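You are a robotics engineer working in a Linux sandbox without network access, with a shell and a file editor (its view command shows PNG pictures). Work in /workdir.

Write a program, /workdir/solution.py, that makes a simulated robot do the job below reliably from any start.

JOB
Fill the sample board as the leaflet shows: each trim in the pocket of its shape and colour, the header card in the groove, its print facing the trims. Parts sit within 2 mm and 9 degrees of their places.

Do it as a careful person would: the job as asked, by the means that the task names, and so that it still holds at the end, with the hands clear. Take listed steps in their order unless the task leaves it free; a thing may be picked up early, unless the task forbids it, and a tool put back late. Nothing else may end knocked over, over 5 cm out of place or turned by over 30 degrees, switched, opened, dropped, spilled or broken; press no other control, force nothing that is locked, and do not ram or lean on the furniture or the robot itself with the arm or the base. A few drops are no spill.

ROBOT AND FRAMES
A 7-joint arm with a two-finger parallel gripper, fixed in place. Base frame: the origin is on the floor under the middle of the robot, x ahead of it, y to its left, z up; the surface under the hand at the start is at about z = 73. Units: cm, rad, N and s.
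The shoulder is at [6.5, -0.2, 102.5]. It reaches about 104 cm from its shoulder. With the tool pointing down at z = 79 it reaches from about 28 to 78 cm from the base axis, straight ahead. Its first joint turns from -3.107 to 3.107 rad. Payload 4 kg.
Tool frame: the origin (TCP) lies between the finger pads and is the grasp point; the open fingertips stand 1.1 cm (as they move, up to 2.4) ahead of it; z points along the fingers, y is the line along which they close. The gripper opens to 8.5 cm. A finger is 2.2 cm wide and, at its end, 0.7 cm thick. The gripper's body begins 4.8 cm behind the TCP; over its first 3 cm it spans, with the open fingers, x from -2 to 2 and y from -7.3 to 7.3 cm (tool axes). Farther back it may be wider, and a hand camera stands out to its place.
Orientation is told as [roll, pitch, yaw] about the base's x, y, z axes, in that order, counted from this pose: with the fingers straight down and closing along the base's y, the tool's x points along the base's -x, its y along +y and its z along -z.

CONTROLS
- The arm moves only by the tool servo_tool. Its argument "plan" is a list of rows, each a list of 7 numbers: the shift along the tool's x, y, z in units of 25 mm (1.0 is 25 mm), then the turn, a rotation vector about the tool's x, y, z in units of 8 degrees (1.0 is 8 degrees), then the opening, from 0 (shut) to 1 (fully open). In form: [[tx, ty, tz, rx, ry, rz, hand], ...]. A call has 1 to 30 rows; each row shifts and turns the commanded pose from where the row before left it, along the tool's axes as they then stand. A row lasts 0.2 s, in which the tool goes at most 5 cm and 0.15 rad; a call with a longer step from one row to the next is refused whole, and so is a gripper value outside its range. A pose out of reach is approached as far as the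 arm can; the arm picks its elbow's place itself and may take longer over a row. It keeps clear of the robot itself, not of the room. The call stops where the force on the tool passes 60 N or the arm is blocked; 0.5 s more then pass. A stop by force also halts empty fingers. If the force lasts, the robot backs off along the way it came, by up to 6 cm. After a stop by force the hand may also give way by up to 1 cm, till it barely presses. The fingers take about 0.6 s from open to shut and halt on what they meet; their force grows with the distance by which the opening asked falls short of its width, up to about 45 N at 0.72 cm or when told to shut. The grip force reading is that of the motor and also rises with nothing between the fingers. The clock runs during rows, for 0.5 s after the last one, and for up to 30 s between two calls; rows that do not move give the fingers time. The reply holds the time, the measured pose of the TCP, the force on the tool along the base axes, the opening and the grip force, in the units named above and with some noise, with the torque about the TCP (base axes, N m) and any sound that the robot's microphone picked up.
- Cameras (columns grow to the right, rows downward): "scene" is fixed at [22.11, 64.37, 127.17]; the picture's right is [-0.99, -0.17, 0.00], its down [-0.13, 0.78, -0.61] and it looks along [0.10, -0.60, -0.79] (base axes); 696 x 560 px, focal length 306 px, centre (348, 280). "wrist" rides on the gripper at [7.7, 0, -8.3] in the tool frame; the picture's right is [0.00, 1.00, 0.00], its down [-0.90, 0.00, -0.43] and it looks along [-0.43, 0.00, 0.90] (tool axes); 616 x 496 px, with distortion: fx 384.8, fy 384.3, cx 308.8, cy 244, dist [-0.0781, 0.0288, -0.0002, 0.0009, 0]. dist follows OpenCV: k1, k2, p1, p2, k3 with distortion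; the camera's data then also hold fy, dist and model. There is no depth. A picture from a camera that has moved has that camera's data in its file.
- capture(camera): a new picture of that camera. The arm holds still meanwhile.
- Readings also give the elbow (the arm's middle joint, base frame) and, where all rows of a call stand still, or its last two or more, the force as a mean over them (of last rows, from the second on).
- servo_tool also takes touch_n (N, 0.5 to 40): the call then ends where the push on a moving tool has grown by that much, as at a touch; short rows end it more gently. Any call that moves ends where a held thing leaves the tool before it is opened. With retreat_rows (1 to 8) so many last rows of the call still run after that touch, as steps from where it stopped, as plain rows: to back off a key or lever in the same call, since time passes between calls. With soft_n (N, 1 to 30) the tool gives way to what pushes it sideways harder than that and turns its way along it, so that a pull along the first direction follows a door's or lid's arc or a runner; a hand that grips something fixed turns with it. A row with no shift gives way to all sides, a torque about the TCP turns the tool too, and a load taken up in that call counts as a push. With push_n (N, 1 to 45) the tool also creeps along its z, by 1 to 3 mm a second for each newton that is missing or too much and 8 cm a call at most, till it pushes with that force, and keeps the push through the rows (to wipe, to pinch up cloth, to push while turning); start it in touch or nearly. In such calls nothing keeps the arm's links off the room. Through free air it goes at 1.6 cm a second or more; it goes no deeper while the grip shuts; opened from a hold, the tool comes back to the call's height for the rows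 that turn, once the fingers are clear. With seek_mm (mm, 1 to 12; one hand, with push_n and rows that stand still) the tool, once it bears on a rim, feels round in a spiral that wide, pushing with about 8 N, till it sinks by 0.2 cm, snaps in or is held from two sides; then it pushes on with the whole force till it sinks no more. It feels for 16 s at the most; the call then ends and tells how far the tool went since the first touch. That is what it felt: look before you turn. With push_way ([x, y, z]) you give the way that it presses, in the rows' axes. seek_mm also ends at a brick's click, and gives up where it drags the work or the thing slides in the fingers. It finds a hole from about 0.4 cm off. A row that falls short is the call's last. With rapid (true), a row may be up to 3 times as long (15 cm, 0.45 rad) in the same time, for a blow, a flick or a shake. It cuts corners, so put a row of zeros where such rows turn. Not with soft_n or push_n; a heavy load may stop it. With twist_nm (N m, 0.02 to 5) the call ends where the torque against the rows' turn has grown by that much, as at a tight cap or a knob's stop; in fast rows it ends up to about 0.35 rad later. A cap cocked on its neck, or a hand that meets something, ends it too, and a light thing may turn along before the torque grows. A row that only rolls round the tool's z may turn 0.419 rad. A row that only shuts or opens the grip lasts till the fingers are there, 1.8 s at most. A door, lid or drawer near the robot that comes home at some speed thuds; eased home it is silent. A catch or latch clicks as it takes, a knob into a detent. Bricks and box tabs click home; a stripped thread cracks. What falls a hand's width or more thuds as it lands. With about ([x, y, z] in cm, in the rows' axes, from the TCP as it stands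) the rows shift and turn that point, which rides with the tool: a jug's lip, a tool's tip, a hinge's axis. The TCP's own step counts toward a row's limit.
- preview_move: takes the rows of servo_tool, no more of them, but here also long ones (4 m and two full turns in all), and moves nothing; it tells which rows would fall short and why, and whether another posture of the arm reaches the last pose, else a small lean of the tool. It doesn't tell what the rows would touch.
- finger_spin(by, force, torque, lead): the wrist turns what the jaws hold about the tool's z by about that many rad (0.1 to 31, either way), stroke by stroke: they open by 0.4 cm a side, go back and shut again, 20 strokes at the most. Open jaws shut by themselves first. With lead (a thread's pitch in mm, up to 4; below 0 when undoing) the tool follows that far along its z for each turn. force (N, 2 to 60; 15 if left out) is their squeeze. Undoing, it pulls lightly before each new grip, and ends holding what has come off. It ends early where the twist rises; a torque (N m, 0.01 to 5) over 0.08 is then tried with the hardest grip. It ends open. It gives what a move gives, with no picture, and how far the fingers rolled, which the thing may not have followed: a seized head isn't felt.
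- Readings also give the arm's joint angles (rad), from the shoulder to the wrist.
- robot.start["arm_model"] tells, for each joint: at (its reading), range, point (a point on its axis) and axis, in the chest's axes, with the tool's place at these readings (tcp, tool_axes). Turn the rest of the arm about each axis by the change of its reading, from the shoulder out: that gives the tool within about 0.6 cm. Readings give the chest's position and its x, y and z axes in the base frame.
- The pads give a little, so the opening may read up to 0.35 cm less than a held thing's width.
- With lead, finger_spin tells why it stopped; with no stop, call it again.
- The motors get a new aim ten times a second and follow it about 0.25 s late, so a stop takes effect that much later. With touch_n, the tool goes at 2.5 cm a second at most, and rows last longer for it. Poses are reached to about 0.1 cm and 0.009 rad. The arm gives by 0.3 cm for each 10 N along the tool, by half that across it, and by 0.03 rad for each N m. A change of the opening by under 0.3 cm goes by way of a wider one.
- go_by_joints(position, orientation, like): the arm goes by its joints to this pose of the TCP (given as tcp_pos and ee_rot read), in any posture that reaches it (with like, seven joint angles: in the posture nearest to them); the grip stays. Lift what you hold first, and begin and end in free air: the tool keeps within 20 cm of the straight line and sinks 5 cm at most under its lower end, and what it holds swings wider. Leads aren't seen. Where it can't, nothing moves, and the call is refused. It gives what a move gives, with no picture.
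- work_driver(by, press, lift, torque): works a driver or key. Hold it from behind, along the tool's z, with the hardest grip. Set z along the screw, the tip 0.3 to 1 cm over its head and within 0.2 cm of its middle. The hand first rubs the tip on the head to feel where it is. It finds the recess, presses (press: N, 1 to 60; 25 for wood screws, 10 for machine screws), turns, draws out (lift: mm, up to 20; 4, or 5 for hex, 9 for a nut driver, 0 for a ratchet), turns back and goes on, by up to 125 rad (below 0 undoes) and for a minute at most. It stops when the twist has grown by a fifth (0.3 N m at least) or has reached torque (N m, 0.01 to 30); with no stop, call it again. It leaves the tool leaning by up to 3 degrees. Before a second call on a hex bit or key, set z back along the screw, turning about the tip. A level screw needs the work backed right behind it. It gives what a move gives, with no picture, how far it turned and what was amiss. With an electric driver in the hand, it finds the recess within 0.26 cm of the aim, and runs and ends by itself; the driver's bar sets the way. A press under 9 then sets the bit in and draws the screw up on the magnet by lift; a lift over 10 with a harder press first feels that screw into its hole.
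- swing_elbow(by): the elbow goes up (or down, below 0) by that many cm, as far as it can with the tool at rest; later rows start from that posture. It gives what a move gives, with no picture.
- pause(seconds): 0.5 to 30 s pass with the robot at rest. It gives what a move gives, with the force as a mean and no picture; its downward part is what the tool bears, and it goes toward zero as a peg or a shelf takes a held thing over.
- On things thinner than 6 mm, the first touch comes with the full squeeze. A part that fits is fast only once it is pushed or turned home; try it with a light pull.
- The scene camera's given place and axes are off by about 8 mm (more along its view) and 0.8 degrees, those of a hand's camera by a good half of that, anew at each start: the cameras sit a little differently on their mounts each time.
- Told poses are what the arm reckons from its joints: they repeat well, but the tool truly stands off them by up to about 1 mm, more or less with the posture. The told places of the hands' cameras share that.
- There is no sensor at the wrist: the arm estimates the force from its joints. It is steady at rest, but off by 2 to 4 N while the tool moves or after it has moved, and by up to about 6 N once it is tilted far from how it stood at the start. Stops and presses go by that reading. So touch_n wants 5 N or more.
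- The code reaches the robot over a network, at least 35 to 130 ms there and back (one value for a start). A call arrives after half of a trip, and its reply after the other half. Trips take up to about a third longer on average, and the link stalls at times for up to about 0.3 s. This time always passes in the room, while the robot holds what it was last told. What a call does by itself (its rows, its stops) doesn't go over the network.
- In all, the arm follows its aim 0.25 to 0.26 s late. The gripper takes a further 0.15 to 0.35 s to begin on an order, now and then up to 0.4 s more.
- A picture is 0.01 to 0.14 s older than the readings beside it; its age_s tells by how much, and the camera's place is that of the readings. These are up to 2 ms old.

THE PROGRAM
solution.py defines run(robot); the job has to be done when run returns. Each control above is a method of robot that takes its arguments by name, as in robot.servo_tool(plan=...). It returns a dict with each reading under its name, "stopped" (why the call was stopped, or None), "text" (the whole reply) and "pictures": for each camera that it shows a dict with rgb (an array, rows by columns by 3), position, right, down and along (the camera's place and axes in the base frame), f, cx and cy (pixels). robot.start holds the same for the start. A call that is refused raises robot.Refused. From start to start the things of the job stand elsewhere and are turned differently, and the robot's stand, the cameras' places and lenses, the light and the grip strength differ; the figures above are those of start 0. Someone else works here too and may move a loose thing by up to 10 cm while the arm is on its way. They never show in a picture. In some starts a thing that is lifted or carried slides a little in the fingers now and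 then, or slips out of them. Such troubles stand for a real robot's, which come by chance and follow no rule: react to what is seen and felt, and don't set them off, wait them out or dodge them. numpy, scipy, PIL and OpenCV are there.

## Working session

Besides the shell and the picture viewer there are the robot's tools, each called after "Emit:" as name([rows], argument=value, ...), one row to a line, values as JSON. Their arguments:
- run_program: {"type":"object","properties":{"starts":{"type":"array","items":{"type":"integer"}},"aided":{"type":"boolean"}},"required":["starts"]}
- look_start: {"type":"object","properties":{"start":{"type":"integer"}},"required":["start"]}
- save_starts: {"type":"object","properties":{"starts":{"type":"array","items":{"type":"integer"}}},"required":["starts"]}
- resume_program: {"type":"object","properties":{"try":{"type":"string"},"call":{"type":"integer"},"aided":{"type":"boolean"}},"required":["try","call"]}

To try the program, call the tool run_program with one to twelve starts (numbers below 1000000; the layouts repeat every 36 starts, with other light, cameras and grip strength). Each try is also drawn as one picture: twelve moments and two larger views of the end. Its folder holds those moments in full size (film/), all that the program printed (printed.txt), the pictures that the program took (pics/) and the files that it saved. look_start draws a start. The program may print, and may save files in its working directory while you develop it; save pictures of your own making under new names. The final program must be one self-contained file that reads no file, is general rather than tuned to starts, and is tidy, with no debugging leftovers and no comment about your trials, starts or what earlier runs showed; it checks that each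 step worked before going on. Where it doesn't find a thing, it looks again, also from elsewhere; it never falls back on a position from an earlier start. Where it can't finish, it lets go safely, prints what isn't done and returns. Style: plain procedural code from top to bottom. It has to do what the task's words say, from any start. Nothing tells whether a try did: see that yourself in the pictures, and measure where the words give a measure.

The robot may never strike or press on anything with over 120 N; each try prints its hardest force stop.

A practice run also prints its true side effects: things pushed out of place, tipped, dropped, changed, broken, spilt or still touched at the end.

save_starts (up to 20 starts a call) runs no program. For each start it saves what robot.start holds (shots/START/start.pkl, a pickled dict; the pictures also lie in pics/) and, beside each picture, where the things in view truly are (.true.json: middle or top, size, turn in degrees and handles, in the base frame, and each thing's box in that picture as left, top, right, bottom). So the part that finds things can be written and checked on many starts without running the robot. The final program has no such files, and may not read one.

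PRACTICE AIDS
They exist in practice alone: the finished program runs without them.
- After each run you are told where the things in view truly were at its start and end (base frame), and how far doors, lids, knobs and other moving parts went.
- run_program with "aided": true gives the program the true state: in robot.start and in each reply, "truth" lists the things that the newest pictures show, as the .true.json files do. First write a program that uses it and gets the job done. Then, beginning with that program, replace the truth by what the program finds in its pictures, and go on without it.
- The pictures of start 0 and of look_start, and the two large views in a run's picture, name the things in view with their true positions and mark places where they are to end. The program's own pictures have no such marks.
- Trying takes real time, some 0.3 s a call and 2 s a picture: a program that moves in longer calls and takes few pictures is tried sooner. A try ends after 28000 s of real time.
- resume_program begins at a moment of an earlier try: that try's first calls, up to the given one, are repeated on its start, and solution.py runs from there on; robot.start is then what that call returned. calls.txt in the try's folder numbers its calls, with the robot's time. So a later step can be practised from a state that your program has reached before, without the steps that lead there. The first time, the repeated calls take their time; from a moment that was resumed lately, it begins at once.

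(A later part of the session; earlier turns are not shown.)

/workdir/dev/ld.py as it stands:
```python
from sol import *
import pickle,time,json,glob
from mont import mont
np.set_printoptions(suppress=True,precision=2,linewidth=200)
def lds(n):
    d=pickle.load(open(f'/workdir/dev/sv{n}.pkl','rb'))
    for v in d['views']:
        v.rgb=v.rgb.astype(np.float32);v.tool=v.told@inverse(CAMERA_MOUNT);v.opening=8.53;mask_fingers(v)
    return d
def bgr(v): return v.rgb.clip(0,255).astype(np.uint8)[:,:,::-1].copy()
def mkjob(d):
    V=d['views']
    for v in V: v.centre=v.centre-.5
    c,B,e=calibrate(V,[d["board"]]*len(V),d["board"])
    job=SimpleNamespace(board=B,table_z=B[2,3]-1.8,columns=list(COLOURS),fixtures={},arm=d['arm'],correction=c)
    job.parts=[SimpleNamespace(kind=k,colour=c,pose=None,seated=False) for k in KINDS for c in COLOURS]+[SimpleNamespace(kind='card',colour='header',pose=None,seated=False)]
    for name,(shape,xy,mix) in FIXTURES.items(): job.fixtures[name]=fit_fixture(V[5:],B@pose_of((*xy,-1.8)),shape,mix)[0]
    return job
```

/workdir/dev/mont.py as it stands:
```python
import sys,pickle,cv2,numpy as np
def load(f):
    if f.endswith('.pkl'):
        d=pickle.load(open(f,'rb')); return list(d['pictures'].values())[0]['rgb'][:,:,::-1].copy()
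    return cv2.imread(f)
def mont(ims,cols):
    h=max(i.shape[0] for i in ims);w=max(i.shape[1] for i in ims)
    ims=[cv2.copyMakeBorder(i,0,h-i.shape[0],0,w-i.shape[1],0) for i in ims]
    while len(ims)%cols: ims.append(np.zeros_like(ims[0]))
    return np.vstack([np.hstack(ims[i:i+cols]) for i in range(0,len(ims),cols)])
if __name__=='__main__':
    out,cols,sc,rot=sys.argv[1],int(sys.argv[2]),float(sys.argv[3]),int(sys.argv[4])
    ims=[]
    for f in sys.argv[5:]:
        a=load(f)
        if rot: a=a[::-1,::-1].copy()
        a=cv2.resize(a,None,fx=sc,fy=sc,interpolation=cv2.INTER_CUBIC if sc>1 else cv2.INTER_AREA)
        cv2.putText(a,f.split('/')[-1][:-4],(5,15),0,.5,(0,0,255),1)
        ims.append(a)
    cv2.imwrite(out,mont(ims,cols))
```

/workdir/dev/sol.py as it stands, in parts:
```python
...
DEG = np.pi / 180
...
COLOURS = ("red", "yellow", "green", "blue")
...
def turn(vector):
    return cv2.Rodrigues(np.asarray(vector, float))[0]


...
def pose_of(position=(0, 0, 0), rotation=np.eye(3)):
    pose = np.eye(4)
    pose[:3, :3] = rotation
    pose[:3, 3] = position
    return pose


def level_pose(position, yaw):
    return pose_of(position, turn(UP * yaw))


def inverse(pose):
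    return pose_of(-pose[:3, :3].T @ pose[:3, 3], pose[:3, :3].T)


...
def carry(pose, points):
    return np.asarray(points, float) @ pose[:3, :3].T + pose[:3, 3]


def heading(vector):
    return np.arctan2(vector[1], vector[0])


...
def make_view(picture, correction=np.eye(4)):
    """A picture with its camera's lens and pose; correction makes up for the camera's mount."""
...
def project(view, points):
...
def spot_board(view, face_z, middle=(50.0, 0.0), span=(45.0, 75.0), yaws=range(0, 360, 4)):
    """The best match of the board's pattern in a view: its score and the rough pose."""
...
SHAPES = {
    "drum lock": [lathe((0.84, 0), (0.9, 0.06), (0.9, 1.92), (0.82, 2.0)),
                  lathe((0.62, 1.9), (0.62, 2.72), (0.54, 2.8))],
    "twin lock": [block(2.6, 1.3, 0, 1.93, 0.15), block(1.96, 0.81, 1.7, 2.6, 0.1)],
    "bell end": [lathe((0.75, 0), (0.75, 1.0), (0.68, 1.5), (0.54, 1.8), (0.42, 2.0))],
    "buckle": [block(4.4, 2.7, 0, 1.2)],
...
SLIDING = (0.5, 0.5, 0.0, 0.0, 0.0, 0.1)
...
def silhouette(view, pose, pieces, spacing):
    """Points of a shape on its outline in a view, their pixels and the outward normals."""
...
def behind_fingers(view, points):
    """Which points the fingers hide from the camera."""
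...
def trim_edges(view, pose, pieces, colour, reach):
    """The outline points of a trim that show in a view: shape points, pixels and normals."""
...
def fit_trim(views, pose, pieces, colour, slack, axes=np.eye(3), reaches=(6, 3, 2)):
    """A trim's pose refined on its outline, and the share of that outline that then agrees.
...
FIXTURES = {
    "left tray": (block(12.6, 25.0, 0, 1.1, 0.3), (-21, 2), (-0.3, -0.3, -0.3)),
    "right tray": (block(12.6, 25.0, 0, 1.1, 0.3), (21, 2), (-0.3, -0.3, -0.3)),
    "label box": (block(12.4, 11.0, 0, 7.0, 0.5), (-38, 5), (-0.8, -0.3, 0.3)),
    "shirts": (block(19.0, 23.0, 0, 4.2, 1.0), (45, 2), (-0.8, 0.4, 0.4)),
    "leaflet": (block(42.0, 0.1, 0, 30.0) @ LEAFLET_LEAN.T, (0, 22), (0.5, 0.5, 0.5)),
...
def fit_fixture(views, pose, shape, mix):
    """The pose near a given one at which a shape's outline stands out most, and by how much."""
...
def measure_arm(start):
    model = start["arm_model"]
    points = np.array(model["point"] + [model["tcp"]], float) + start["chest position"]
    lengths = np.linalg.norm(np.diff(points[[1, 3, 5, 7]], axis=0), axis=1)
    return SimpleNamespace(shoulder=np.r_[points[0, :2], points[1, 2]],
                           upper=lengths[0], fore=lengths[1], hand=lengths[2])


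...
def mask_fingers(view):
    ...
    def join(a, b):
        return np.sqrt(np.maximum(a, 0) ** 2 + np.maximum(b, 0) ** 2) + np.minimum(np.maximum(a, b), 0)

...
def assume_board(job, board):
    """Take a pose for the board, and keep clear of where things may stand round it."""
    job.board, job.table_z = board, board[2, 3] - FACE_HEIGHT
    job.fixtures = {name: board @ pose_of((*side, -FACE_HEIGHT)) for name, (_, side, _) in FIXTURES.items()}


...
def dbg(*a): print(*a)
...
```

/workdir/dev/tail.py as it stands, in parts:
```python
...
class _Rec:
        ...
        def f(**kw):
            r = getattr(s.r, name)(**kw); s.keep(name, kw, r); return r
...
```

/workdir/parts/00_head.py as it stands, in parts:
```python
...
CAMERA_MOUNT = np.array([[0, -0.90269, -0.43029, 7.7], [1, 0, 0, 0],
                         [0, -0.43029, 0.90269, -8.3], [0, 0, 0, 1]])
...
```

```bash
                          opening=FULL_OPENING, correction=np.eye(4), parts=parts)
    JOB.append(job)  #DBG
    if find_board(job) and survey(job):
        fill_board(job)
    else:
        print("The sample board was not found.")
    for part in parts:
        if not part.seated:
            print(f"Not done: the {part.colour} {part.kind} is not in its place.")
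E
sed -i 's/def spot_goals(part, pose, grip, spots):/def spot_goals(part, pose, tilt, spots):/; s/@ grip.tilt @ pose/@ tilt @ pose/; s/spot_goals(part, pose, grip, spots))/spot_goals(part, pose, grip.tilt, spots))/' parts/60_plan.py
sed -i 's/^TRAY_FLOOR = 0.4/TRAY_FLOOR = 0.4\nHOLDER_FLOOR = 0.8/' parts/00_head.py
sed -i 's/^    "holder": (block(15.2, 4.4, 0, 0.8), (0, 15), (1.0, 0.0, -1.0))}/&\nPRINT_MIX = (-0.7, 0.0, 0.7)/' parts/40_room.py
cat > dev/tail.py <<'E'


# ---- development only: record every reply
import pickle as _pk, time as _tm, traceback as _tb
np.set_printoptions(suppress=True, precision=3, linewidth=250, legacy='1.25')
_run = run
TRUTH = {}
JOB = []
_L = []
_F = [None]
def _fmt(a):
    if isinstance(a, (float, np.floating)): return '%.3f' % a
    if isinstance(a, tuple): return '(' + ' '.join(_fmt(x) for x in a) + ')'
    return str(a)
def dbg(*a):
    if _F[0] is None: _F[0] = open('dbg.txt', 'w')
    print('c%d p%d' % (len(_L) - 1, sum(1 for x in _L if x[0] == 'capture')), *[_fmt(x) for x in a], file=_F[0], flush=True)
def err(part, pose):
    t = TRUTH.get(part.colour + ' ' + part.kind)
    return '' if t is None else 'err %s tilt %s' % ((middle_of(part.kind, pose) - t['centre']).round(2), t['tilt'])
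class _Rec:
    def __init__(s, robot):
        s.r = robot; s.start = robot.start; s.Refused = robot.Refused; s.keep('start', {}, robot.start)
    def keep(s, name, kw, r):
        d = dict(r); d['pictures'] = {c: {k: v for k, v in p.items() if k != 'rgb'} for c, p in r.get('pictures', {}).items()}
        if name == 'capture' and JOB:
            d['job'] = _pk.dumps({k: v for k, v in vars(JOB[0]).items() if k not in ('robot', 'reply')} | {'reply': {k: v for k, v in JOB[0].reply.items() if k != 'pictures'}})
        _L.append((name, kw, d))
        if r.get('pictures'):
            for t in r.get('truth') or []: TRUTH[t['name']] = t
    def __getattr__(s, name):
        def f(**kw):
            r = getattr(s.r, name)(**kw); s.keep(name, kw, r); return r
        return f
def run(robot):
    rec = _Rec(robot); t = _tm.time()
    try: _run(rec)
    finally:
        _pk.dump(_L, open('log.pkl', 'wb')); print('real', round(_tm.time() - t), 'cpu', round(_tm.process_time()))
E
cat > dev/build.sh <<'E'
cd /workdir; cat parts/[0-9]*.py dev/tail.py > solution.py
(cat parts/[0-9]*.py; printf '\ndef dbg(*a): print(*a)\ndef err(*a): return ""\nJOB=[]\n') > dev/sol.py
cat parts/[0-9]*.py | grep -v '#DBG' > dev/final.py
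E
sh dev/build.sh; cd dev; sed -i 's/calibrate(V,d\[.board.\])/calibrate(V,[d["board"]]*len(V),d["board"])/; s/pose=None)/pose=None,seated=False)/g' ld.py
cat > t_plan.py <<'E'
from ld import *
import sol
sol.dbg=lambda *a:None
for n in (7,9,13,14,17,22):
    d=lds(n);job=mkjob(d);V=d['views'];print(column_colours(V[:5],job.board))
    P,q=fit_fixture(V,job.board@pose_of((0,15,-1)),CARD_PRINT,PRINT_MIX);job.parts[-1].pose=P;job.fixtures['holder']=shifted(P,-.8*UP)
    spot_trims(job,V);print(n,round(q,2),end=': ');t0=time.time()
    for p in job.parts[:-1]:
        t=d['truth'][p.colour+' '+p.kind]
        if p.pose is None: print('MISSING',p.colour,p.kind);continue
        e=np.linalg.norm(middle_of(p.kind,p.pose)-t['centre'])
        if e>.35 or abs(p.pose[2,2]-np.cos(t['tilt']*DEG))>.2: print('BAD',p.colour,p.kind,e,p.pose[2,2])
        for k in range(4):
            m=plan_move(job,p)
            if m is None: print('NOPLAN',p.colour,p.kind,carry(inverse(job.board),p.pose[:3,3]));break
            print('%s%.0f/%d'%('' if m.final else 'VIA',m.cost,round(np.arcsin(m.tool[2,0])/DEG)),end=' ')
            p.pose=m.goal
            if m.final: break
        p.pose=place_of(job,p);p.seated=True
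    g=card_grip(job,job.parts[-1]);print('card',round(np.arcsin(g[2,0])/DEG),'t',round(time.time()-t0))
E
python t_plan.py
```

```text
['red', 'yellow', 'green', 'blue']
7 0.51: 2/0 1/5 2/5 1/0 1/0 1/0 1/0 4/40 3/15 1/0 1/0 1/0 3/5 3/0 3/0 2/5 card 0 t 6
['red', 'yellow', 'green', 'blue']
9 0.57: 2/0 2/0 VIA6/0 VIA5/-30 1/0 1/0 1/0 3/0 2/0 3/20 1/0 3/-5 2/0 1/0 4/0 3/-5 3/0 3/20 card 0 t 7
['red', 'yellow', 'green', 'blue']
13 0.58: 2/5 1/0 1/0 2/10 2/0 2/0 3/20 2/-5 1/0 1/0 1/0 2/10 4/40 3/30 3/5 3/5 card -20 t 6
['red', 'yellow', 'green', 'blue']
14 0.52: 1/10 1/0 2/0 2/5 1/-5 VIA8/20 VIA5/-30 1/0 1/0 1/0 1/0 2/-5 1/0 1/0 1/0 3/0 3/-5 NOPLAN blue buckle [23.34 27.45 -1.8 ]
card 0 t 7
['red', 'yellow', 'green', 'blue']
17 0.55: 1/0 2/10 1/0 2/5 1/0 1/0 3/25 1/0 3/0 1/0 2/15 1/0 2/5 2/5 VIA5/20 3/10 2/5 card 0 t 7
['red', 'yellow', 'green', 'blue']
22 0.57: 1/0 1/0 1/0 1/5 1/0 2/0 1/5 1/0 1/0 1/0 1/0 VIA7/0 VIA5/-30 1/0 3/0 4/-5 3/5 VIA25/30 3/5 card 0 t 9
```

```bash
cd /workdir/dev; cat > t_all.py <<'E'
from ld import *
import sol
sol.dbg=lambda *a:None
out=pickle.load(open('boards.pkl','rb'));J={}
for s in range(24):
    d=pickle.load(open(f'/workdir/shots/{s}/start.pkl','rb'));arm=measure_arm(d)
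    v=make_view(d['pictures']['scene']);b=out[s,'scene'][2]
    T={}
    for c in ['scene','wrist']:
        for x in json.load(open(f'/workdir/shots/{s}/pics/000_{c}.true.json'))['things']: T[x['name']]=x
    S=json.load(open(f'/workdir/shots/{s}/pics/000_scene.true.json'))['things'];key=[k for k in S[0] if 'box' in k][0]
    X=np.array([t['centre'] for t in S if 'card' not in t['name']]);U=np.array([np.reshape(t[key],(2,2)).mean(0) for t in S if 'card' not in t['name']])
    def res(x):
        v.pose=v.told@pose_of(x[:3],turn(x[3:]/60));return np.r_[(project(v,X)-U+.5).ravel(),x]
    res(least_squares(res,np.zeros(6),loss='soft_l1').x)
    b=spot_board(v,74.8,b[:2,3],(22,22))[1]
    job=SimpleNamespace(arm=arm,columns=list(COLOURS));assume_board(job,b);F={}
    for name,(shape,xy,mix) in FIXTURES.items():
        P,q=fit_fixture([v],job.fixtures[name],shape,mix);F[name]=((inverse(b)@P)[:2,3].round(0).tolist(),round(q,1))
        if name in('leaflet','left tray','right tray'): job.fixtures[name]=P
    job.fixtures['label box']=b@pose_of((-37.6,5,-1.8));job.fixtures['shirts']=b@pose_of((45.2,.7,-1.8))
    t=T.get('header card');J[s]=(job,T)
    if t:
        C=level_pose(t['centre'][:2]+[73.8],t['yaw']*DEG);print(s,b[:2,3].round(0),round(heading(b[:,0])/DEG),'card frame shoulder',carry(inverse(C),arm.shoulder)[:2].round(1),F['leaflet'],len(T))
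    else: print(s,b[:2,3].round(0),round(heading(b[:,0])/DEG),'no card',carry(inverse(b),arm.shoulder)[:2].round(1),F['leaflet'],len(T))
pickle.dump(J,open('jobs.pkl','wb'))
E
python t_all.py | sed 's/np.float64//g'
```

```text
0 [51. 30.] -45 no card [-10. -53.] ([5.0, 16.0], (0.3)) 16Traceback (most recent call last):
  File "/workdir/dev/t_all.py", line 12, in <module>
    X=np.array([t['centre'] for t in S if 'card' not in t['name']]);U=np.array([np.reshape(t[key],(2,2)).mean(0) for t in S if 'card' not in t['name']])
                                                                                           ~^^^^^
KeyError: 'box'
```

Emit:
run_program(starts=[3,7], aided=true)

```text
start 3: the program ran to its end; ended at 12012 s after 6034 calls; force stops 0; side effects: none; picture: runs/007_start3/film.png
truly, at the start (base frame, cm): red buckle middle [32.0, -11.8, 73.6], turned -78.0 degrees; yellow buckle middle [30.0, 4.7, 73.6], turned 7.0 degrees; green buckle middle [37.5, 29.3, 73.6], turned -100.0 degrees; blue buckle middle [47.6, -30.2, 74.0], turned 152.0 degrees; red bell end middle [65.7, -28.8, 74.0], turned 54.0 degrees; yellow bell end middle [44.4, 18.4, 74.4], turned -23.0 degrees; green bell end middle [66.2, 22.8, 74.0], turned -177.0 degrees; blue bell end middle [33.5, -31.3, 74.0], turned 51.0 degrees; red twin lock middle [28.1, 13.8, 74.3], turned -2.0 degrees; yellow twin lock middle [65.4, 26.6, 74.3], turned 31.0 degrees; green twin lock middle [52.6, 25.2, 74.3], turned 177.0 degrees; blue twin lock middle [29.4, -26.2, 74.3], turned -179.0 degrees; red drum lock middle [40.9, -22.3, 74.8], turned 76.0 degrees; yellow drum lock middle [31.3, 20.0, 74.4], turned -72.0 degrees; green drum lock middle [29.8, -5.2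, 74.4], turned -148.0 degrees; blue drum lock middle [38.1, -27.2, 74.8], turned 64.0 degrees
truly, at the end (base frame, cm): red buckle middle [41.3, 4.0, 75.0], turned -90.0 degrees; yellow buckle middle [41.2, -1.3, 75.0], turned 90.0 degrees; green buckle middle [41.3, -6.7, 75.0], turned -90.0 degrees; blue buckle middle [41.2, -12.1, 75.0], turned -90.0 degrees; red bell end middle [65.5, -28.8, 74.0], turned 54.0 degrees; yellow bell end middle [43.9, -1.3, 75.5], turned -92.0 degrees; blue bell end middle [33.5, -31.2, 74.0], turned 50.0 degrees; red twin lock middle [48.7, 3.9, 75.7], turned -90.0 degrees; yellow twin lock middle [48.7, -1.5, 75.7], turned -90.0 degrees; green twin lock middle [47.7, -6.6, 75.4], turned -93.0 degrees; blue twin lock middle [48.7, -12.1, 75.7], turned -91.0 degrees; red drum lock middle [49.4, 16.7, 74.8], turned 147.0 degrees; yellow drum lock middle [55.4, 16.5, 74.8], turned -100.0 degrees; green drum lock middle [29.7, -7.3, 74.4], turned -151.0 degrees; blue drum lock middle [52.2, -12.2, 75.8], turned 62.0 degrees; header card middle [55.7, -4.2, 77.1], turned -90.0 degrees
Not done: the red drum lock is not in its place.
Not done: the yellow drum lock is not in its place.
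Not done: the green drum lock is not in its place.
Not done: the red twin lock is not in its place.
Not done: the yellow twin lock is not in its place.
Not done: the green twin lock is not in its place.
Not done: the red bell end is not in its place.
Not done: the yellow bell end is not in its place.
Not done: the green bell end is not in its place.
Not done: the blue bell end is not in its place.
Not done: the yellow buckle is not in its place.
Not done: the green buckle is not in its place.
Not done: the blue buckle is not in its place.
real 9514 cpu 3464

start 7: the program ran to its end; ended at 12289 s after 6426 calls; force stops 0; side effects: none; picture: runs/007_start7/film.png
truly, at the start (base frame, cm): red buckle middle [56.7, 8.4, 74.0], turned -128.0 degrees; yellow buckle middle [37.3, 43.6, 74.0], turned 144.0 degrees; green buckle middle [19.0, 33.6, 73.6], turned 104.0 degrees; blue buckle middle [48.8, 2.6, 73.6], turned -31.0 degrees; red bell end middle [60.7, 0.3, 74.0], turned -54.0 degrees; yellow bell end middle [42.6, 9.9, 74.0], turned 44.0 degrees; blue bell end middle [66.4, 29.3, 74.0], turned 10.0 degrees; red twin lock middle [15.8, 41.0, 74.3], turned 155.0 degrees; yellow twin lock middle [30.4, 22.0, 74.3], turned 82.0 degrees; green twin lock middle [35.8, 17.9, 74.3], turned 20.0 degrees; blue twin lock middle [82.1, 23.3, 74.3], turned 76.0 degrees; red drum lock middle [68.4, 32.6, 74.4], turned 46.0 degrees; yellow drum lock middle [47.2, 50.9, 74.4], turned 135.0 degrees; green drum lock middle [75.7, 14.7, 74.4], turned -179.0 degrees; blue drum lock middle [67.8, 17.9, 74.8], turned -63.0 degrees; header card middle [58.9, 38.7, 76.5], turned -56.0 degrees
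truly, at the end (base frame, cm): red buckle middle [37.2, 28.9, 75.0], turned -45.0 degrees; yellow buckle middle [41.1, 25.0, 75.0], turned 135.0 degrees; green buckle middle [44.8, 21.1, 75.0], turned 135.0 degrees; blue buckle middle [48.6, 17.4, 75.0], turned -45.0 degrees; red bell end middle [62.6, 2.0, 74.0], turned -55.0 degrees; yellow bell end middle [29.4, 39.4, 74.4], turned 70.0 degrees; blue bell end middle [66.3, 29.3, 74.0], turned 10.0 degrees; red twin lock middle [42.5, 34.1, 75.7], turned 135.0 degrees; yellow twin lock middle [46.3, 30.3, 75.7], turned 135.0 degrees; green twin lock middle [50.1, 26.5, 75.7], turned -45.0 degrees; blue twin lock middle [53.9, 22.7, 75.7], turned -45.0 degrees; red drum lock middle [34.3, 43.2, 74.8], turned 157.0 degrees; yellow drum lock middle [39.1, 47.1, 74.8], turned 26.0 degrees; green drum lock middle [75.0, 14.0, 74.4], turned 180.0 degrees; blue drum lock middle [66.2, 16.7, 74.8], turned 143.0 degrees; header card middle [53.1, 33.3, 77.1], turned -45.0 degrees
Not done: the red drum lock is not in its place.
Not done: the yellow drum lock is not in its place.
Not done: the green drum lock is not in its place.
Not done: the blue drum lock is not in its place.
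Not done: the green twin lock is not in its place.
Not done: the red bell end is not in its place.
Not done: the yellow bell end is not in its place.
Not done: the green bell end is not in its place.
Not done: the blue bell end is not in its place.
Not done: the yellow buckle is not in its place.
Not done: the green buckle is not in its place.
real 6834 cpu 599
```

```bash
cd /workdir; du -sh runs/007*; df -h . | tail -1; head -60 runs/007_start3/dbg.txt | cut -c1-200
```

```text
1022M	runs/007_start3
931M	runs/007_start7
/dev/vda        252G  4.0G   78G   5% /
c3 p1 find 0.813 [47.4 -3.4 74.8]
c17 p6 STOP stopped in row 21: the force on the tool changed by as much as was asked; the commanded pose now lies on the row's line, as far along as the tool got 1.185 0.001 [0.5, 2.2, 1.4] 0.000 [0.1
c17 p6 face -0.218 [0.5, 2.2, 1.4]
c34 p14 calib [0.513 0.347 0.585] [ 0.164  0.226 -0.112] [47.238 -3.896 74.582] 0.207
c34 p14 card [61.556 -3.775 73.582] 0.623 {'left tray': array([-20.6 ,   2.09]), 'right tray': array([22.678,  2.223]), 'label box': array([-37.464,   4.872]), 'shirts': array([45.307,  1.333]), 'leaf
c34 p14 spot red buckle 4 -2.611 0.933 [ 32.073 -11.666  72.782] 1.000 True
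c34 p14 spot red drum lock 3 -4.157 0.943 [ 40.894 -22.209  73.182] 1.000 True
c34 p14 spot red twin lock 2 -2.979 0.943 [28.091 13.991 72.782] 1.000 True
c34 p14 spot red bell end 3 -4.171 0.875 [ 65.695 -28.761  72.782] 1.000 True
c34 p14 spot yellow bell end 4 -6.562 0.917 [44.454 18.567 73.182] 1.000 True
c34 p14 spot yellow buckle 1 -0.409 1.000 [30.076  4.911 72.782] 1.000 True
c34 p14 spot yellow drum lock 2 -2.433 0.841 [31.339 20.115 72.782] 1.000 True
c34 p14 spot yellow twin lock 2 -1.772 0.922 [65.435 26.756 72.782] 1.000 True
c34 p14 spot green drum lock 4 -6.540 0.927 [29.814 -5.086 72.782] 1.000 True
c34 p14 spot green twin lock 3 -3.859 0.717 [52.634 25.416 72.782] 1.000 True
c34 p14 spot green bell end 2 -2.900 0.831 [66.268 22.946 72.782] 1.000 True
c34 p14 spot blue twin lock 3 -3.757 0.812 [ 29.358 -26.079  72.782] 1.000 True
c34 p14 spot blue bell end 2 -2.578 0.873 [ 33.476 -31.255  72.782] 1.000 True
c34 p14 spot blue drum lock 2 -3.154 0.986 [ 38.137 -27.125  73.182] 1.000 True
c34 p14 spot blue buckle 2 -2.441 0.989 [ 47.682 -30.18   73.182] 1.000 True
c34 p14 PLAN red drum lock 66.300 [18.319 -6.326 -1.4  ] 1.000 (True 1.667 1.800 0.000)
c36 p15 see 0.744 [-0.021 -0.022  0.   ] 0.000 err [-0.03  0.07 -0.22] tilt 0
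c38 p16 see 0.845 [ 0.032 -0.015  0.   ] 0.000 err [ 0.01  0.05 -0.22] tilt 0
c40 p17 closed 1.790 [-0.6, -1.0, 0.7]
c40 p17 see 0.298 [-0.032  0.105  0.   ] 0.000 err [-0.03  0.16 -0.22] tilt 0
c44 p18 spot red drum lock 1 -1.269 0.775 [ 40.9   -22.227  73.182] 1.000 True
c50 p21 spot red drum lock 2 -2.345 0.858 [ 40.877 -22.216  73.182] 1.000 True
c50 p21 inspect 0.878 0.862 0.688 0.032
c50 p21 PLAN red drum lock 99.500 [18.331 -6.341 -1.4  ] 1.000 (True 1.667 1.800 0.000)
c52 p22 see 0.767 [0.011 0.006 0.   ] 0.000 err [-0.01  0.08 -0.22] tilt 0
c54 p23 see 0.871 [0.013 0.006 0.   ] 0.000 err [ 0.    0.09 -0.22] tilt 0
c56 p24 closed 1.790 [-0.6, 0.7, 1.3]
c56 p24 see 0.404 [-0.001  0.14   0.   ] 0.000 err [ 0.    0.13 -0.22] tilt 0
c60 p25 spot red drum lock 1 -0.542 0.750 [ 40.891 -22.127  73.182] 1.000 True
c66 p28 spot red drum lock 2 -1.681 0.832 [ 40.899 -22.147  73.182] 1.000 True
c66 p28 inspect 0.840 0.857 0.766 0.005
c66 p28 PLAN red drum lock 130.400 [18.252 -6.319 -1.4  ] 1.000 (True 1.667 1.800 0.000)
c68 p29 see 0.774 [ 0.001 -0.02   0.   ] 0.000 err [ 0.    0.04 -0.22] tilt 0
c70 p30 see 0.829 [0.016 0.008 0.   ] 0.000 err [ 0.02  0.05 -0.22] tilt 0
c72 p31 closed 1.790 [1.0, 0.0, 1.3]
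c72 p31 see 0.410 [-0.009  0.074  0.   ] 0.000 err [ 0.01  0.12 -0.22] tilt 0
c76 p32 spot red drum lock 1 -1.497 0.825 [ 40.916 -22.084  73.182] 1.000 True
c82 p35 spot red drum lock 1 -1.247 0.889 [ 40.895 -22.102  73.182] 1.000 True
c82 p35 inspect 0.833 0.855 0.431 0.026
c82 p35 PLAN red drum lock 161.700 [18.225 -6.318 -1.4  ] 1.000 (True 1.667 1.800 0.000)
c84 p36 see 0.800 [-0.007 -0.009  0.   ] 0.000 err [-0.    0.08 -0.22] tilt 0
c86 p37 see 0.678 [0.042 0.018 0.   ] 0.000 err [ 0.04  0.09 -0.22] tilt 0
c88 p38 closed 1.790 [-1.1, 1.1, 0.7]
c88 p38 see 0.307 [0.017 0.236 0.   ] 0.000 err [ 0.05  0.13 -0.22] tilt 0
c92 p39 spot red drum lock 1 -1.430 0.875 [ 40.928 -21.927  73.182] 1.000 True
c98 p42 spot red drum lock 3 -2.526 0.773 [ 40.958 -21.939  73.182] 1.000 True
c98 p42 inspect 0.779 0.800 2.224 0.006
c98 p42 PLAN red drum lock 192.600 [18.048 -6.263 -1.4  ] 1.000 (True 1.645 1.800 0.000)
c100 p43 see 0.788 [ 0.012 -0.009  0.   ] 0.000 err [ 0.07  0.05 -0.22] tilt 0
c102 p44 see 0.709 [0.026 0.009 0.   ] 0.000 err [ 0.1   0.06 -0.22] tilt 0
c104 p45 closed 1.790 [-0.6, 0.4, 2.0]
c104 p45 see 0.504 [-0.001  0.111  0.   ] 0.000 err [ 0.1   0.17 -0.22] tilt 1
c108 p46 spot red drum lock 1 -1.645 0.950 [ 40.98  -21.851  73.182] 1.000 True
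c114 p49 spot red drum lock 3 -3.040 0.823 [ 40.961 -21.855  73.182] 1.000 True
c114 p49 inspect 0.829 0.837 1.372 0.026
```

```bash
cd /workdir/dev; cat >> ld.py <<'E'
class Run:
    def __init__(s,d):
        s.d=glob.glob(f'/workdir/runs/{d}')[0];s.L=pickle.load(open(s.d+'/log.pkl','rb'));s.cap=[None]+[i for i,x in enumerate(s.L) if x[0]=='capture']
        s.pics=sorted(glob.glob(s.d+'/pics/*wrist.png'),key=lambda f:int(f.split('/')[-1].split('_')[0]));s.lines=open(s.d+'/dbg.txt').read().split('\n')
    def __call__(s,p):
        d=s.L[s.cap[p]][2];job=SimpleNamespace(**pickle.loads(d['job']));pic=dict(d['pictures']['wrist']);pic['rgb']=cv2.imread(s.pics[p])[:,:,::-1]
        v=make_view(pic,job.correction);v.tool=v.told@inverse(CAMERA_MOUNT);v.opening=job.reply['opening'];mask_fingers(v);v.truth={t['name']:t for t in d.get('truth') or []};v.raw=pic['rgb']
        job.P={q.colour+' '+q.kind:q for q in job.parts}
        return job,v
def crop(v,pose,pieces,colour,k=3,h=65,gain=1.,marks=True):
    c=project(v,carry(pose,np.vstack(pieces).mean(0))).round()
    M=np.array([[k,0,k*(h-c[0])],[0,k,k*(h-c[1])]],float);im=cv2.warpAffine((bgr(v)*gain).clip(0,255).astype(np.uint8),M,(int(2*h*k),int(2*h*k)),flags=cv2.INTER_CUBIC)
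    if marks:
        S=silhouette(v,pose,pieces,2);hid=behind_fingers(v,carry(pose,S[0]))
        for p,hh in zip(S[1],hid): cv2.circle(im,tuple((M@[*p,1]).round().astype(int)),1,(255,255,0) if hh else (255,255,255),-1)
        for p in trim_edges(v,pose,pieces,colour,3)[1]: cv2.circle(im,tuple((M@[*p,1]).round().astype(int)),1,(255,0,255),-1)
    return im
E
cat > t_1.py <<'E'
from ld import *
ims=[]
for rn in ('007_start3','007_start7'):
    R=Run(rn);print(len(R.pics),len(R.cap));seen=set()
    for i,l in enumerate(R.lines):
        w=l.split()
        if 'PLAN' in l: name=' '.join(w[3:6]) if w[4]!='buckle' else ' '.join(w[3:5])
        if ' closed ' in l and name not in seen and ' see ' in R.lines[i+1]:
            seen.add(name);job,v=R(int(w[1][1:]));p=job.P[name]
            P,q=fit_trim([v],p.pose,SHAPES[p.kind],p.colour,SLIDING);print(name,round(q,2),end='; ')
            if rn[-1]=='3' and p.kind!='buckle': ims.append(crop(v,P,SHAPES[p.kind],p.colour,gain=1.3))
cv2.imwrite('/workdir/v/a.png',mont(ims,4))
E
python t_1.py
```

```text
2581 2581
red drum lock 0.35; yellow drum lock 0.67; blue drum lock 0.66; red twin lock 0.78; yellow twin lock 0.75; green twin lock 0.58; blue twin lock 0.98; red bell end 0.46; yellow bell end 0.4; red buckle 0.88; yellow buckle 0.85; green buckle 0.61; blue buckle 0.8; green drum lock 0.51; blue bell end 0.38; 2795 2795
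red drum lock 0.79; yellow drum lock 0.56; blue drum lock 0.27; red twin lock 0.77; yellow twin lock 0.73; green twin lock 0.54; blue twin lock 0.47; red bell end 0.36; yellow bell end 0.47; red buckle 0.85; yellow buckle 0.59; green buckle 0.79; blue buckle 0.82; green drum lock 0.24; blue bell end 0.0; 
```

View /workdir/v/a.png

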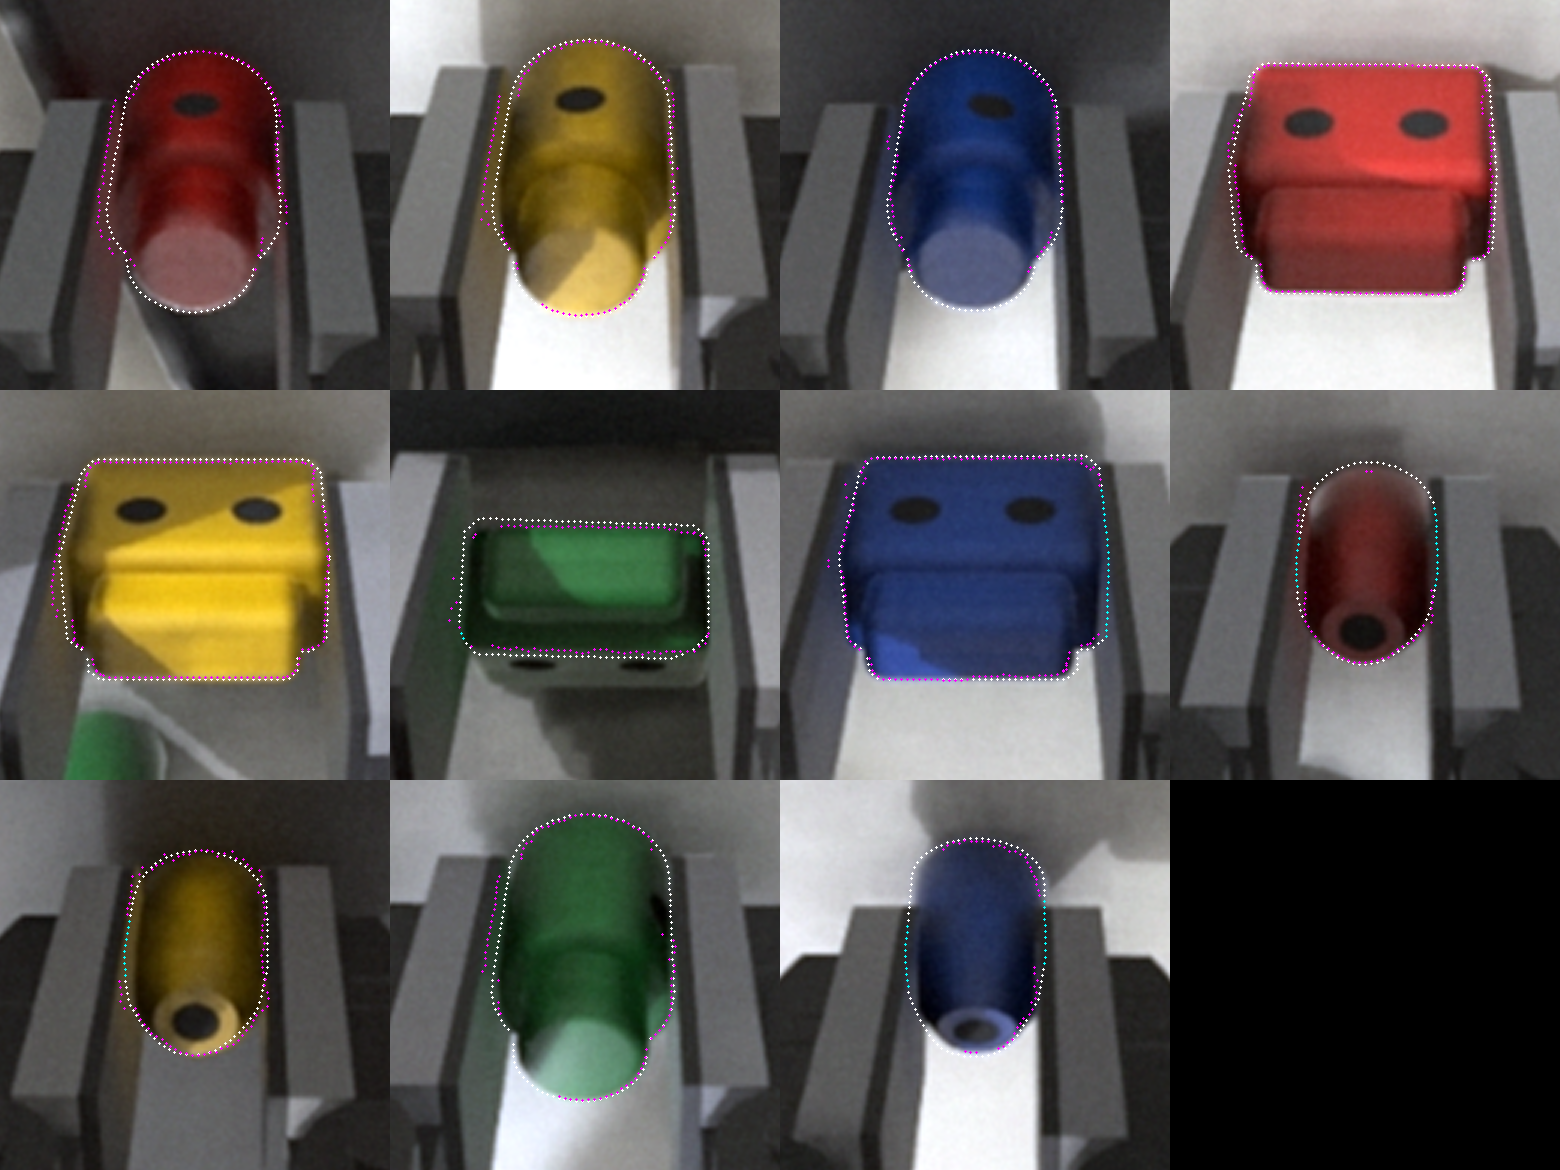

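```bash
cd /workdir; for r in 007_start3 007_start7; do grep -E "held|SLID|board|lined|sunk|seat\?|top edge|  end|find card|put down" runs/$r/dbg.txt | awk '{k=$3; n[k]++; if (n[k]<=6) print}' | cut -c1-150 | head -42; echo; break; done; cat runs/007*/dbg.txt | grep STOP | cut -d' ' -f4- | sed 's/row [0-9]*/row/; s/ [0-9]*\.[0-9]* [0-9]\.[0-9]* \[.*//' | sort | uniq -c | cut -c1-300; grep -h sunk runs/007*/dbg.txt | sed 's/[][]/ /g' | awk '{printf "%s ", $6}' | cut -c1-1200
```

```text
c122 p53 held 0.440 [-0.071 -0.02  -0.   ] err [ 0.04  0.18 -0.2 ] tilt 1
c122 p53 SLID 0.500 [ 0.362 -0.054 -0.808] [-0.049 -6.033  0.015] err [0.62 0.21 0.6 ] tilt 1
c124 p53 put down [ 0.497  0.005 -0.026] [-0.1, 0.0, 1.6]
c174 p75 held 0.631 [-0.028 -0.019  0.   ] err [ 0.03  0.08 -0.25] tilt 0
c174 p75 SLID 0.541 [ 0.165 -0.042 -0.433] [ 0.36  -5.402 -0.05 ] err [0.34 0.18 0.18] tilt 0
c174 p75 board ([ 0.007 -0.001  0.016] -0.018)
c175 p75   lined [-0.078  0.039  0.205] [-0.35   0.027 -0.049]
c176 p75   sunk [-0.088  0.039  0.895] [-0.35   0.027 -0.049] [0.5, 0.0, 2.7]
c179 p77 held 0.533 [0.007 0.004 0.001] err [0.3  0.22 0.2 ] tilt 5
c179 p77 SLID 0.585 [ 0.117 -0.014 -0.214] [ 0.628 -2.015 -0.039] err [0.44 0.26 0.42] tilt 5
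c179 p77 board ([-0.007  0.015  0.002] 0.014)
c180 p77   lined [ 0.052 -0.045  0.431] [-0.394 -0.034  0.041]
c181 p77   sunk [0.082 0.015 1.001] [-0.274  0.176  0.005] [-0.5, 0.3, 1.8]
c184 p79 held 0.315 [-0.008 -0.034 -0.002] err [0.38 0.32 0.38] tilt 3
c184 p79 SLID 0.578 [-0.186 -0.033 -0.003] [ 0.893 -8.043  0.143] err [0.41 0.31 0.35] tilt 3
c184 p79 board ([-0.004  0.01  -0.014] -0.005)
c185 p79   lined [-0.011 -0.017  0.35 ] [-0.429 -0.09   0.093]
c186 p79   sunk [0.009 0.043 0.97 ] [-0.423 -0.326  0.191] [-0.6, 1.0, 0.6]
c189 p81 held 0.327 [ 0.014 -0.024  0.003] err [0.24 0.25 0.38] tilt 5
c189 p81 SLID 0.490 [-0.152 -0.014  0.013] [ 0.686 -7.485  0.247] err [0.27 0.23 0.31] tilt 5
c191 p81 put down [-0.091  0.003  0.652] [-0.1, 0.1, 4.5]
c281 p120 held 0.566 [ 0.005 -0.007 -0.   ] err [ 0.06  0.19 -0.17] tilt 1
c281 p120 SLID 0.610 [ 0.256 -0.044 -0.53 ] [ 0.738 -6.182  0.082] err [0.44 0.31 0.35] tilt 1
c281 p120 board ([ 0.015 -0.004  0.008] -0.057)
c282 p120   lined [-0.022 -0.002  0.307] [-0.385 -0.097 -0.041]
c283 p120   sunk [-0.032  0.008  0.997] [-0.33  -0.082  0.079] [-0.5, 0.0, 1.5]
c286 p122 board ([ 0.004  0.008 -0.014] 0.065)
c287 p122   lined [-0.061 -0.018  0.423] [-0.38   0.107  0.01 ]
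c288 p122   sunk [0.059 0.032 0.913] [-0.396 -0.491  0.041] [-0.6, 0.5, 1.5]
c313 p132 board ([-0.009 -0.027  0.03 ] -0.034)
c314 p132   lined [0.091 0.03  0.033] [ 0.003 -0.487  0.136]
c315 p132   sunk [0.091 0.01  0.643] [ 0.003 -0.716  0.136] [2.5, 2.6, 1.6]
c381 p157 STOP stopped in row 7: the held thing left the tool; the commanded pose is now the measured one 0.218 0.003 [-0.1, -1.4, 0.8] 0.000 [-0.059,
c412 p171 put down [0.144 0.025 0.026] [0.3, -0.4, 1.4]
c496 p207 put down [0.145 0.02  0.003] [-0.1, -0.1, 1.5]
c732 p312 put down [-0.025 -0.034  0.006] [-0.8, 0.5, 3.0]
c752 p320 put down [-0.017  0.003 -0.013] [-0.6, -1.0, 2.3]
c935 p393 seat? blue drum lock 1 0.675 [-0.077 -0.105 -0.063] 1.978
c970 p406 seat? red twin lock 1 0.928 [ 0.06   0.021 -0.05 ] 2.045
c988 p413 seat? yellow twin lock 1 0.927 [ 0.051  0.033 -0.038] 1.491
c1089 p457 seat? green twin lock 1 0.547 [ 0.073 -0.323 -0.077] 0.689
c1137 p474 seat? green twin lock 1 0.682 [-0.037 -0.17  -0.096] 0.183

     46 None
    287 stopped in row: the force on the tool changed by as much as was asked; the commanded pose now lies on the row's line, as far along as the tool got
      2 stopped in row: the held thing left the tool; the commanded pose is now the measured one
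0.895 1.001 0.97 0.997 0.913 0.643 0.903 1.017 0.985 1.016 0.48 0.578 0.482 0.367 0.545 0.467 0.314 0.351 0.159 0.612 0.54 0.532 0.26 0.2 0.366 0.158 0.293 0.128 0.517 -0.082 0.324 0.712 0.275 0.284 0.31 0.293 0.584 0.599 0.628 0.495 0.313 0.298 0.296 0.694 0.697 0.628 0.163 0.286 0.201 0.574 0.562 0.574 0.527 0.549 0.601 0.571 0.575 0.581 0.206 0.57 0.573 0.577 0.56 0.214 0.131 0.373 0.332 0.379 0.369 0.379 0.284 0.303 0.399 0.392 0.359 0.27 -0.052 -0.056 -0.027 0.259 -0.026 0.244 -0.08 0.353 0.384 0.363 0.365 0.33 -0.037 0.418 0.41 0.417 0.412 0.411 0.397 0.407 0.415 0.403 0.424 0.385 0.386 0.409 0.424 0.384 0.388 0.474 0.269 0.247 0.306 0.296 0.266 0.275 0.303 0.286 0.28 0.231 0.464 0.165 0.676 0.651 1.16 0.136 0.222 0.203 0.191 0.278 0.206 0.161 0.232 0.255 0.177 0.231 -0.059 0.306 0.336 0.381 0.335 0.316 0.024 -0.159 0.188 0.67 0.977 0.937 -0.046 0.014 -0.098 0.054 0.022 -0.017 -0.039 -0.006 -0.032 0.052 0.771 1.481 0.212 0.22 0.29 -0.09 0.816 0.796 0.465 0.458 0.497 0.454 0.454 0.46 0.476 0.486 0.464 0.467 0.439 0.469 0.485 0.408 0.458 0.481 0.432 0.427 0.439 0.407 0.454 0.441 0.425 0.41 0.415 0.453 0.431 0.437 0.442 0.371 0.412 0.425 0.394 0.414 0.414 0.407 0.404 0.376 0.398
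```

```bash
cd /workdir; f=runs/007_start3/dbg.txt; n=$(grep -n "PLAN red twin" $f | head -1 | cut -d: -f1); sed -n "$n,+21p" $f | grep -v STOP | cut -c1-150; echo; n=$(grep -n "PLAN red buckle" $f | head -1 | cut -d: -f1); sed -n "$n,+42p" $f | grep -v STOP| cut -c1-150; echo;  n=$(grep -n "find card" $f | head -1 | cut -d: -f1); sed -n "$n,+24p" $f | grep -v STOP| cut -c1-150
```

```text
c935 p393 PLAN red twin lock 1743.700 [-17.914 -19.073  -1.814] 1.000 (True 1.393 2.600 -5.000)
c939 p394 see 0.991 [-0.007 -0.015  0.   ] 0.417 err [-0.02  0.18 -0.22] tilt 0
c941 p395 see 0.927 [0.019 0.018 0.   ] 0.114 err [ 0.    0.19 -0.22] tilt 0
c943 p396 closed 2.600 [1.4, -1.2, 3.4]
c943 p396 see 0.807 [ 0.082 -0.007  0.   ] 0.102 err [-0.01  0.19 -0.22] tilt 0
c945 p397 held 0.662 [-0.028 -0.035  0.003] err [ 0.07  0.2  -0.23] tilt 0
c945 p397 SLID 0.686 [ 0.095 -0.03  -0.203] [-0.239 -0.928 -0.146] err [ 0.23  0.2  -0.03] tilt 0
c945 p397 board ([-0.013 -0.006 -0.005] -0.005)
c946 p397   lined [ 0.028 -0.171 -0.088] [-0.108  0.288 -0.098]
c947 p397   sunk [ 0.048 -0.161  0.612] [-0.108  0.288 -0.098] [-0.1, -1.0, 3.0]
c950 p399 held 0.634 [-0.007 -0.     0.001] err [ 0.15  0.2  -0.  ] tilt 1
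c950 p399 SLID 0.673 [ 0.022  0.002 -0.036] [-0.12   0.252 -0.166] err [0.17 0.2  0.03] tilt 1
c950 p399 board ([-0.018  0.008 -0.003] 0.001)
c951 p399   lined [ 0.023 -0.103 -0.03 ] [ 0.072  0.378 -0.464]
c952 p399   sunk [ 0.103 -0.043  0.54 ] [ 0.073  0.435 -0.464] [-1.1, 2.5, 2.2]
c955 p401 held 0.641 [ 0.001  0.002 -0.   ] err [ 0.16  0.19 -0.04] tilt 1
c955 p401 SLID 0.647 [-0.     0.005  0.009] [-0.15   0.248 -0.024] err [ 0.16  0.19 -0.05] tilt 1
c955 p401 board ([ 0.028 -0.009  0.002] 0.029)
c956 p401   lined [ 0.108 -0.127  0.022] [-0.077  0.13  -0.461]

c2286 p969 PLAN red buckle 4281.700 [  7.7  -15.01  -1.81] 1.000 (True 1.374 4.400 -5.000)
c2288 p970 see 0.989 [0.019 0.012 0.   ] 0.134 err [ 0.09  0.15 -0.22] tilt 0
c2288 p970 spot green drum lock 1 -0.630 0.835 [29.815 -5.081 72.782] 1.000 True
c2288 p970 PLAN red buckle 4285.100 [  7.688 -14.99   -1.81 ] 1.000 (True 1.374 4.400 -5.000)
c2290 p971 see 0.989 [ 0.001 -0.006  0.   ] 0.042 err [ 0.09  0.14 -0.22] tilt 0
c2292 p972 see 0.987 [-0.007  0.002  0.   ] 0.143 err [ 0.09  0.14 -0.22] tilt 0
c2294 p973 closed 4.390 [-2.5, 1.1, 0.9]
c2294 p973 see 0.882 [ 0.014 -0.067  0.   ] 0.157 err [ 0.    0.18 -0.22] tilt 0
c2296 p974 held 0.843 [-0.005  0.006  0.001] err [ 0.03  0.17 -0.23] tilt 1
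c2296 p974 board ([-0.013  0.054 -0.012] 0.007)
c2297 p974   lined [ 0.091 -0.027 -0.207] [-0.164 -0.284 -0.238]
c2298 p974   sunk [ 0.111 -0.047  0.373] [-0.164 -0.284 -0.238] [-3.2, -1.9, 1.0]
c2301 p976 held 0.712 [-0. -0.  0.] err [-0.04  0.1  -0.22] tilt 1
c2301 p976 board ([-0.012 -0.003  0.012] 0.035)
c2302 p976   lined [ 0.16  -0.012  0.032] [-0.163 -0.284 -0.181]
c2303 p976   sunk [ 0.06  -0.072  0.332] [-0.163 -0.284 -0.181] [-3.0, -0.6, 1.7]
c2306 p978 held 0.655 [ 0.004 -0.001 -0.   ] err [ 0.08  0.15 -0.22] tilt 1
c2306 p978 SLID 0.717 [-0.035 -0.005  0.072] [ 0.001  2.341 -0.   ] err [ 0.01  0.15 -0.29] tilt 1
c2306 p978 board ([ 0.03  -0.006  0.013] 0.006)
c2307 p978   lined [ 0.173  0.    -0.011] [-0.104 -0.105 -0.182]
c2308 p978   sunk [ 0.153 -0.08   0.379] [-0.104 -0.105 -0.182] [-2.2, 0.2, 1.0]
c2311 p980 held 0.770 [-0.005 -0.     0.001] err [-0.11  0.17 -0.23] tilt 2
c2311 p980 board ([-0.036  0.009 -0.005] -0.030)
c2312 p980   lined [ 0.111 -0.03  -0.031] [-0.047 -0.105  0.11 ]
c2313 p980   sunk [ 0.191 -0.     0.369] [-0.047 -0.105  0.11 ] [-2.5, -0.5, 0.1]
c2316 p982 held 0.757 [ 0. -0. -0.] err [-0.1   0.15 -0.32] tilt 2
c2316 p982 board ([ 0.017 -0.03   0.003] -0.014)
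c2317 p982   lined [ 0.135 -0.081  0.059] [-0.047 -0.105  0.109]
c2318 p982   sunk [ 0.165 -0.061  0.379] [-0.047 -0.105  0.109] [-2.3, 0.3, 2.3]
c2321 p984 held 0.765 [-0.001  0.     0.   ] err [-0.03  0.12 -0.32] tilt 2
c2321 p984 board ([ 0.01   0.038 -0.007] -0.001)
c2322 p984   lined [ 0.169 -0.009 -0.036] [-0.047 -0.105  0.133]
c2323 p984   sunk [ 0.089 -0.069  0.284] [-0.047 -0.105  0.133] [-1.7, 0.5, 2.1]
c2326 p986 held 0.704 [ 0.005 -0.003 -0.001] err [-0.05  0.18 -0.29] tilt 2
c2326 p986 board ([-0.018 -0.015 -0.013] -0.008)
c2327 p986   lined [ 0.133 -0.036  0.053] [-0.047 -0.105  0.216]

c2773 p1164 find card 0.978 [ 0.051  0.051 -0.022] err [ 0.07  0.11 -0.19] tilt 0
c2773 p1164 board ([ 0.023  0.095 -0.016] -0.061)
c2773 p1164 seat? header card 1 0.000 [0. 0. 0.] 0.000
c2776 p1165 top edge ([-0.076 -0.068  0.016] 0.801 err [ 0.    0.19 -0.17] tilt 0)
c2776 p1165   end [ 6.925 -0.165  5.499] err [ 0.07  0.18 -0.19] tilt 0
c2779 p1166 closed 0.290 [-2.1, 0.5, 0.0]
c2779 p1166 top edge ([-0.101 -0.035  0.061] 0.004 err [ 0.06  0.24 -0.17] tilt 0)
c2779 p1166   end [ 6.905 -0.03   5.499] err [ 0.09  0.23 -0.23] tilt 0
c2782 p1167 top edge ([-0.003 -0.038  0.045] 0.003 err [ 0.04  0.19 -0.09] tilt 1)
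c2782 p1167   end [ 7.001 -0.035  5.5  ] err [ 0.08  0.19 -0.13] tilt 1
c2782 p1167 board ([-0.043 -0.04  -0.04 ] 0.093)
c2783 p1167   lined [ 0.054 -0.073  0.086] [-0.287 -0.228 -0.118]
c2784 p1167   sunk [ 0.084 -0.043  0.676] [-0.516 -0.113 -0.06 ] [-5.5, 0.7, 1.1]
c2787 p1169 top edge ([-0.008 -0.021  0.05 ] 0.076 err [ 0.07  0.24 -0.15] tilt 1)
c2787 p1169   end [ 6.996 -0.028  5.5  ] err [ 0.09  0.24 -0.2 ] tilt 1
c2787 p1169 board ([-0.017  0.008  0.014] 0.002)
c2788 p1169   lined [ 0.112 -0.094 -0.009] [-0.345 -0.228 -0.12 ]
c2789 p1169   sunk [ 0.062 -0.084  0.651] [-0.344 -0.113 -0.063] [-4.7, 0.9, 1.2]
c2792 p1171 top edge ([-0.004 -0.026  0.043] 0.036 err [ 0.02  0.18 -0.11] tilt 1)
c2792 p1171   end [ 6.999 -0.028  5.5  ] err [ 0.05  0.18 -0.15] tilt 1
c2792 p1171 board ([ 0.028  0.007 -0.008] -0.011)
c2793 p1171   lined [ 0.185 -0.08  -0.02 ] [-0.345 -0.228 -0.109]
```

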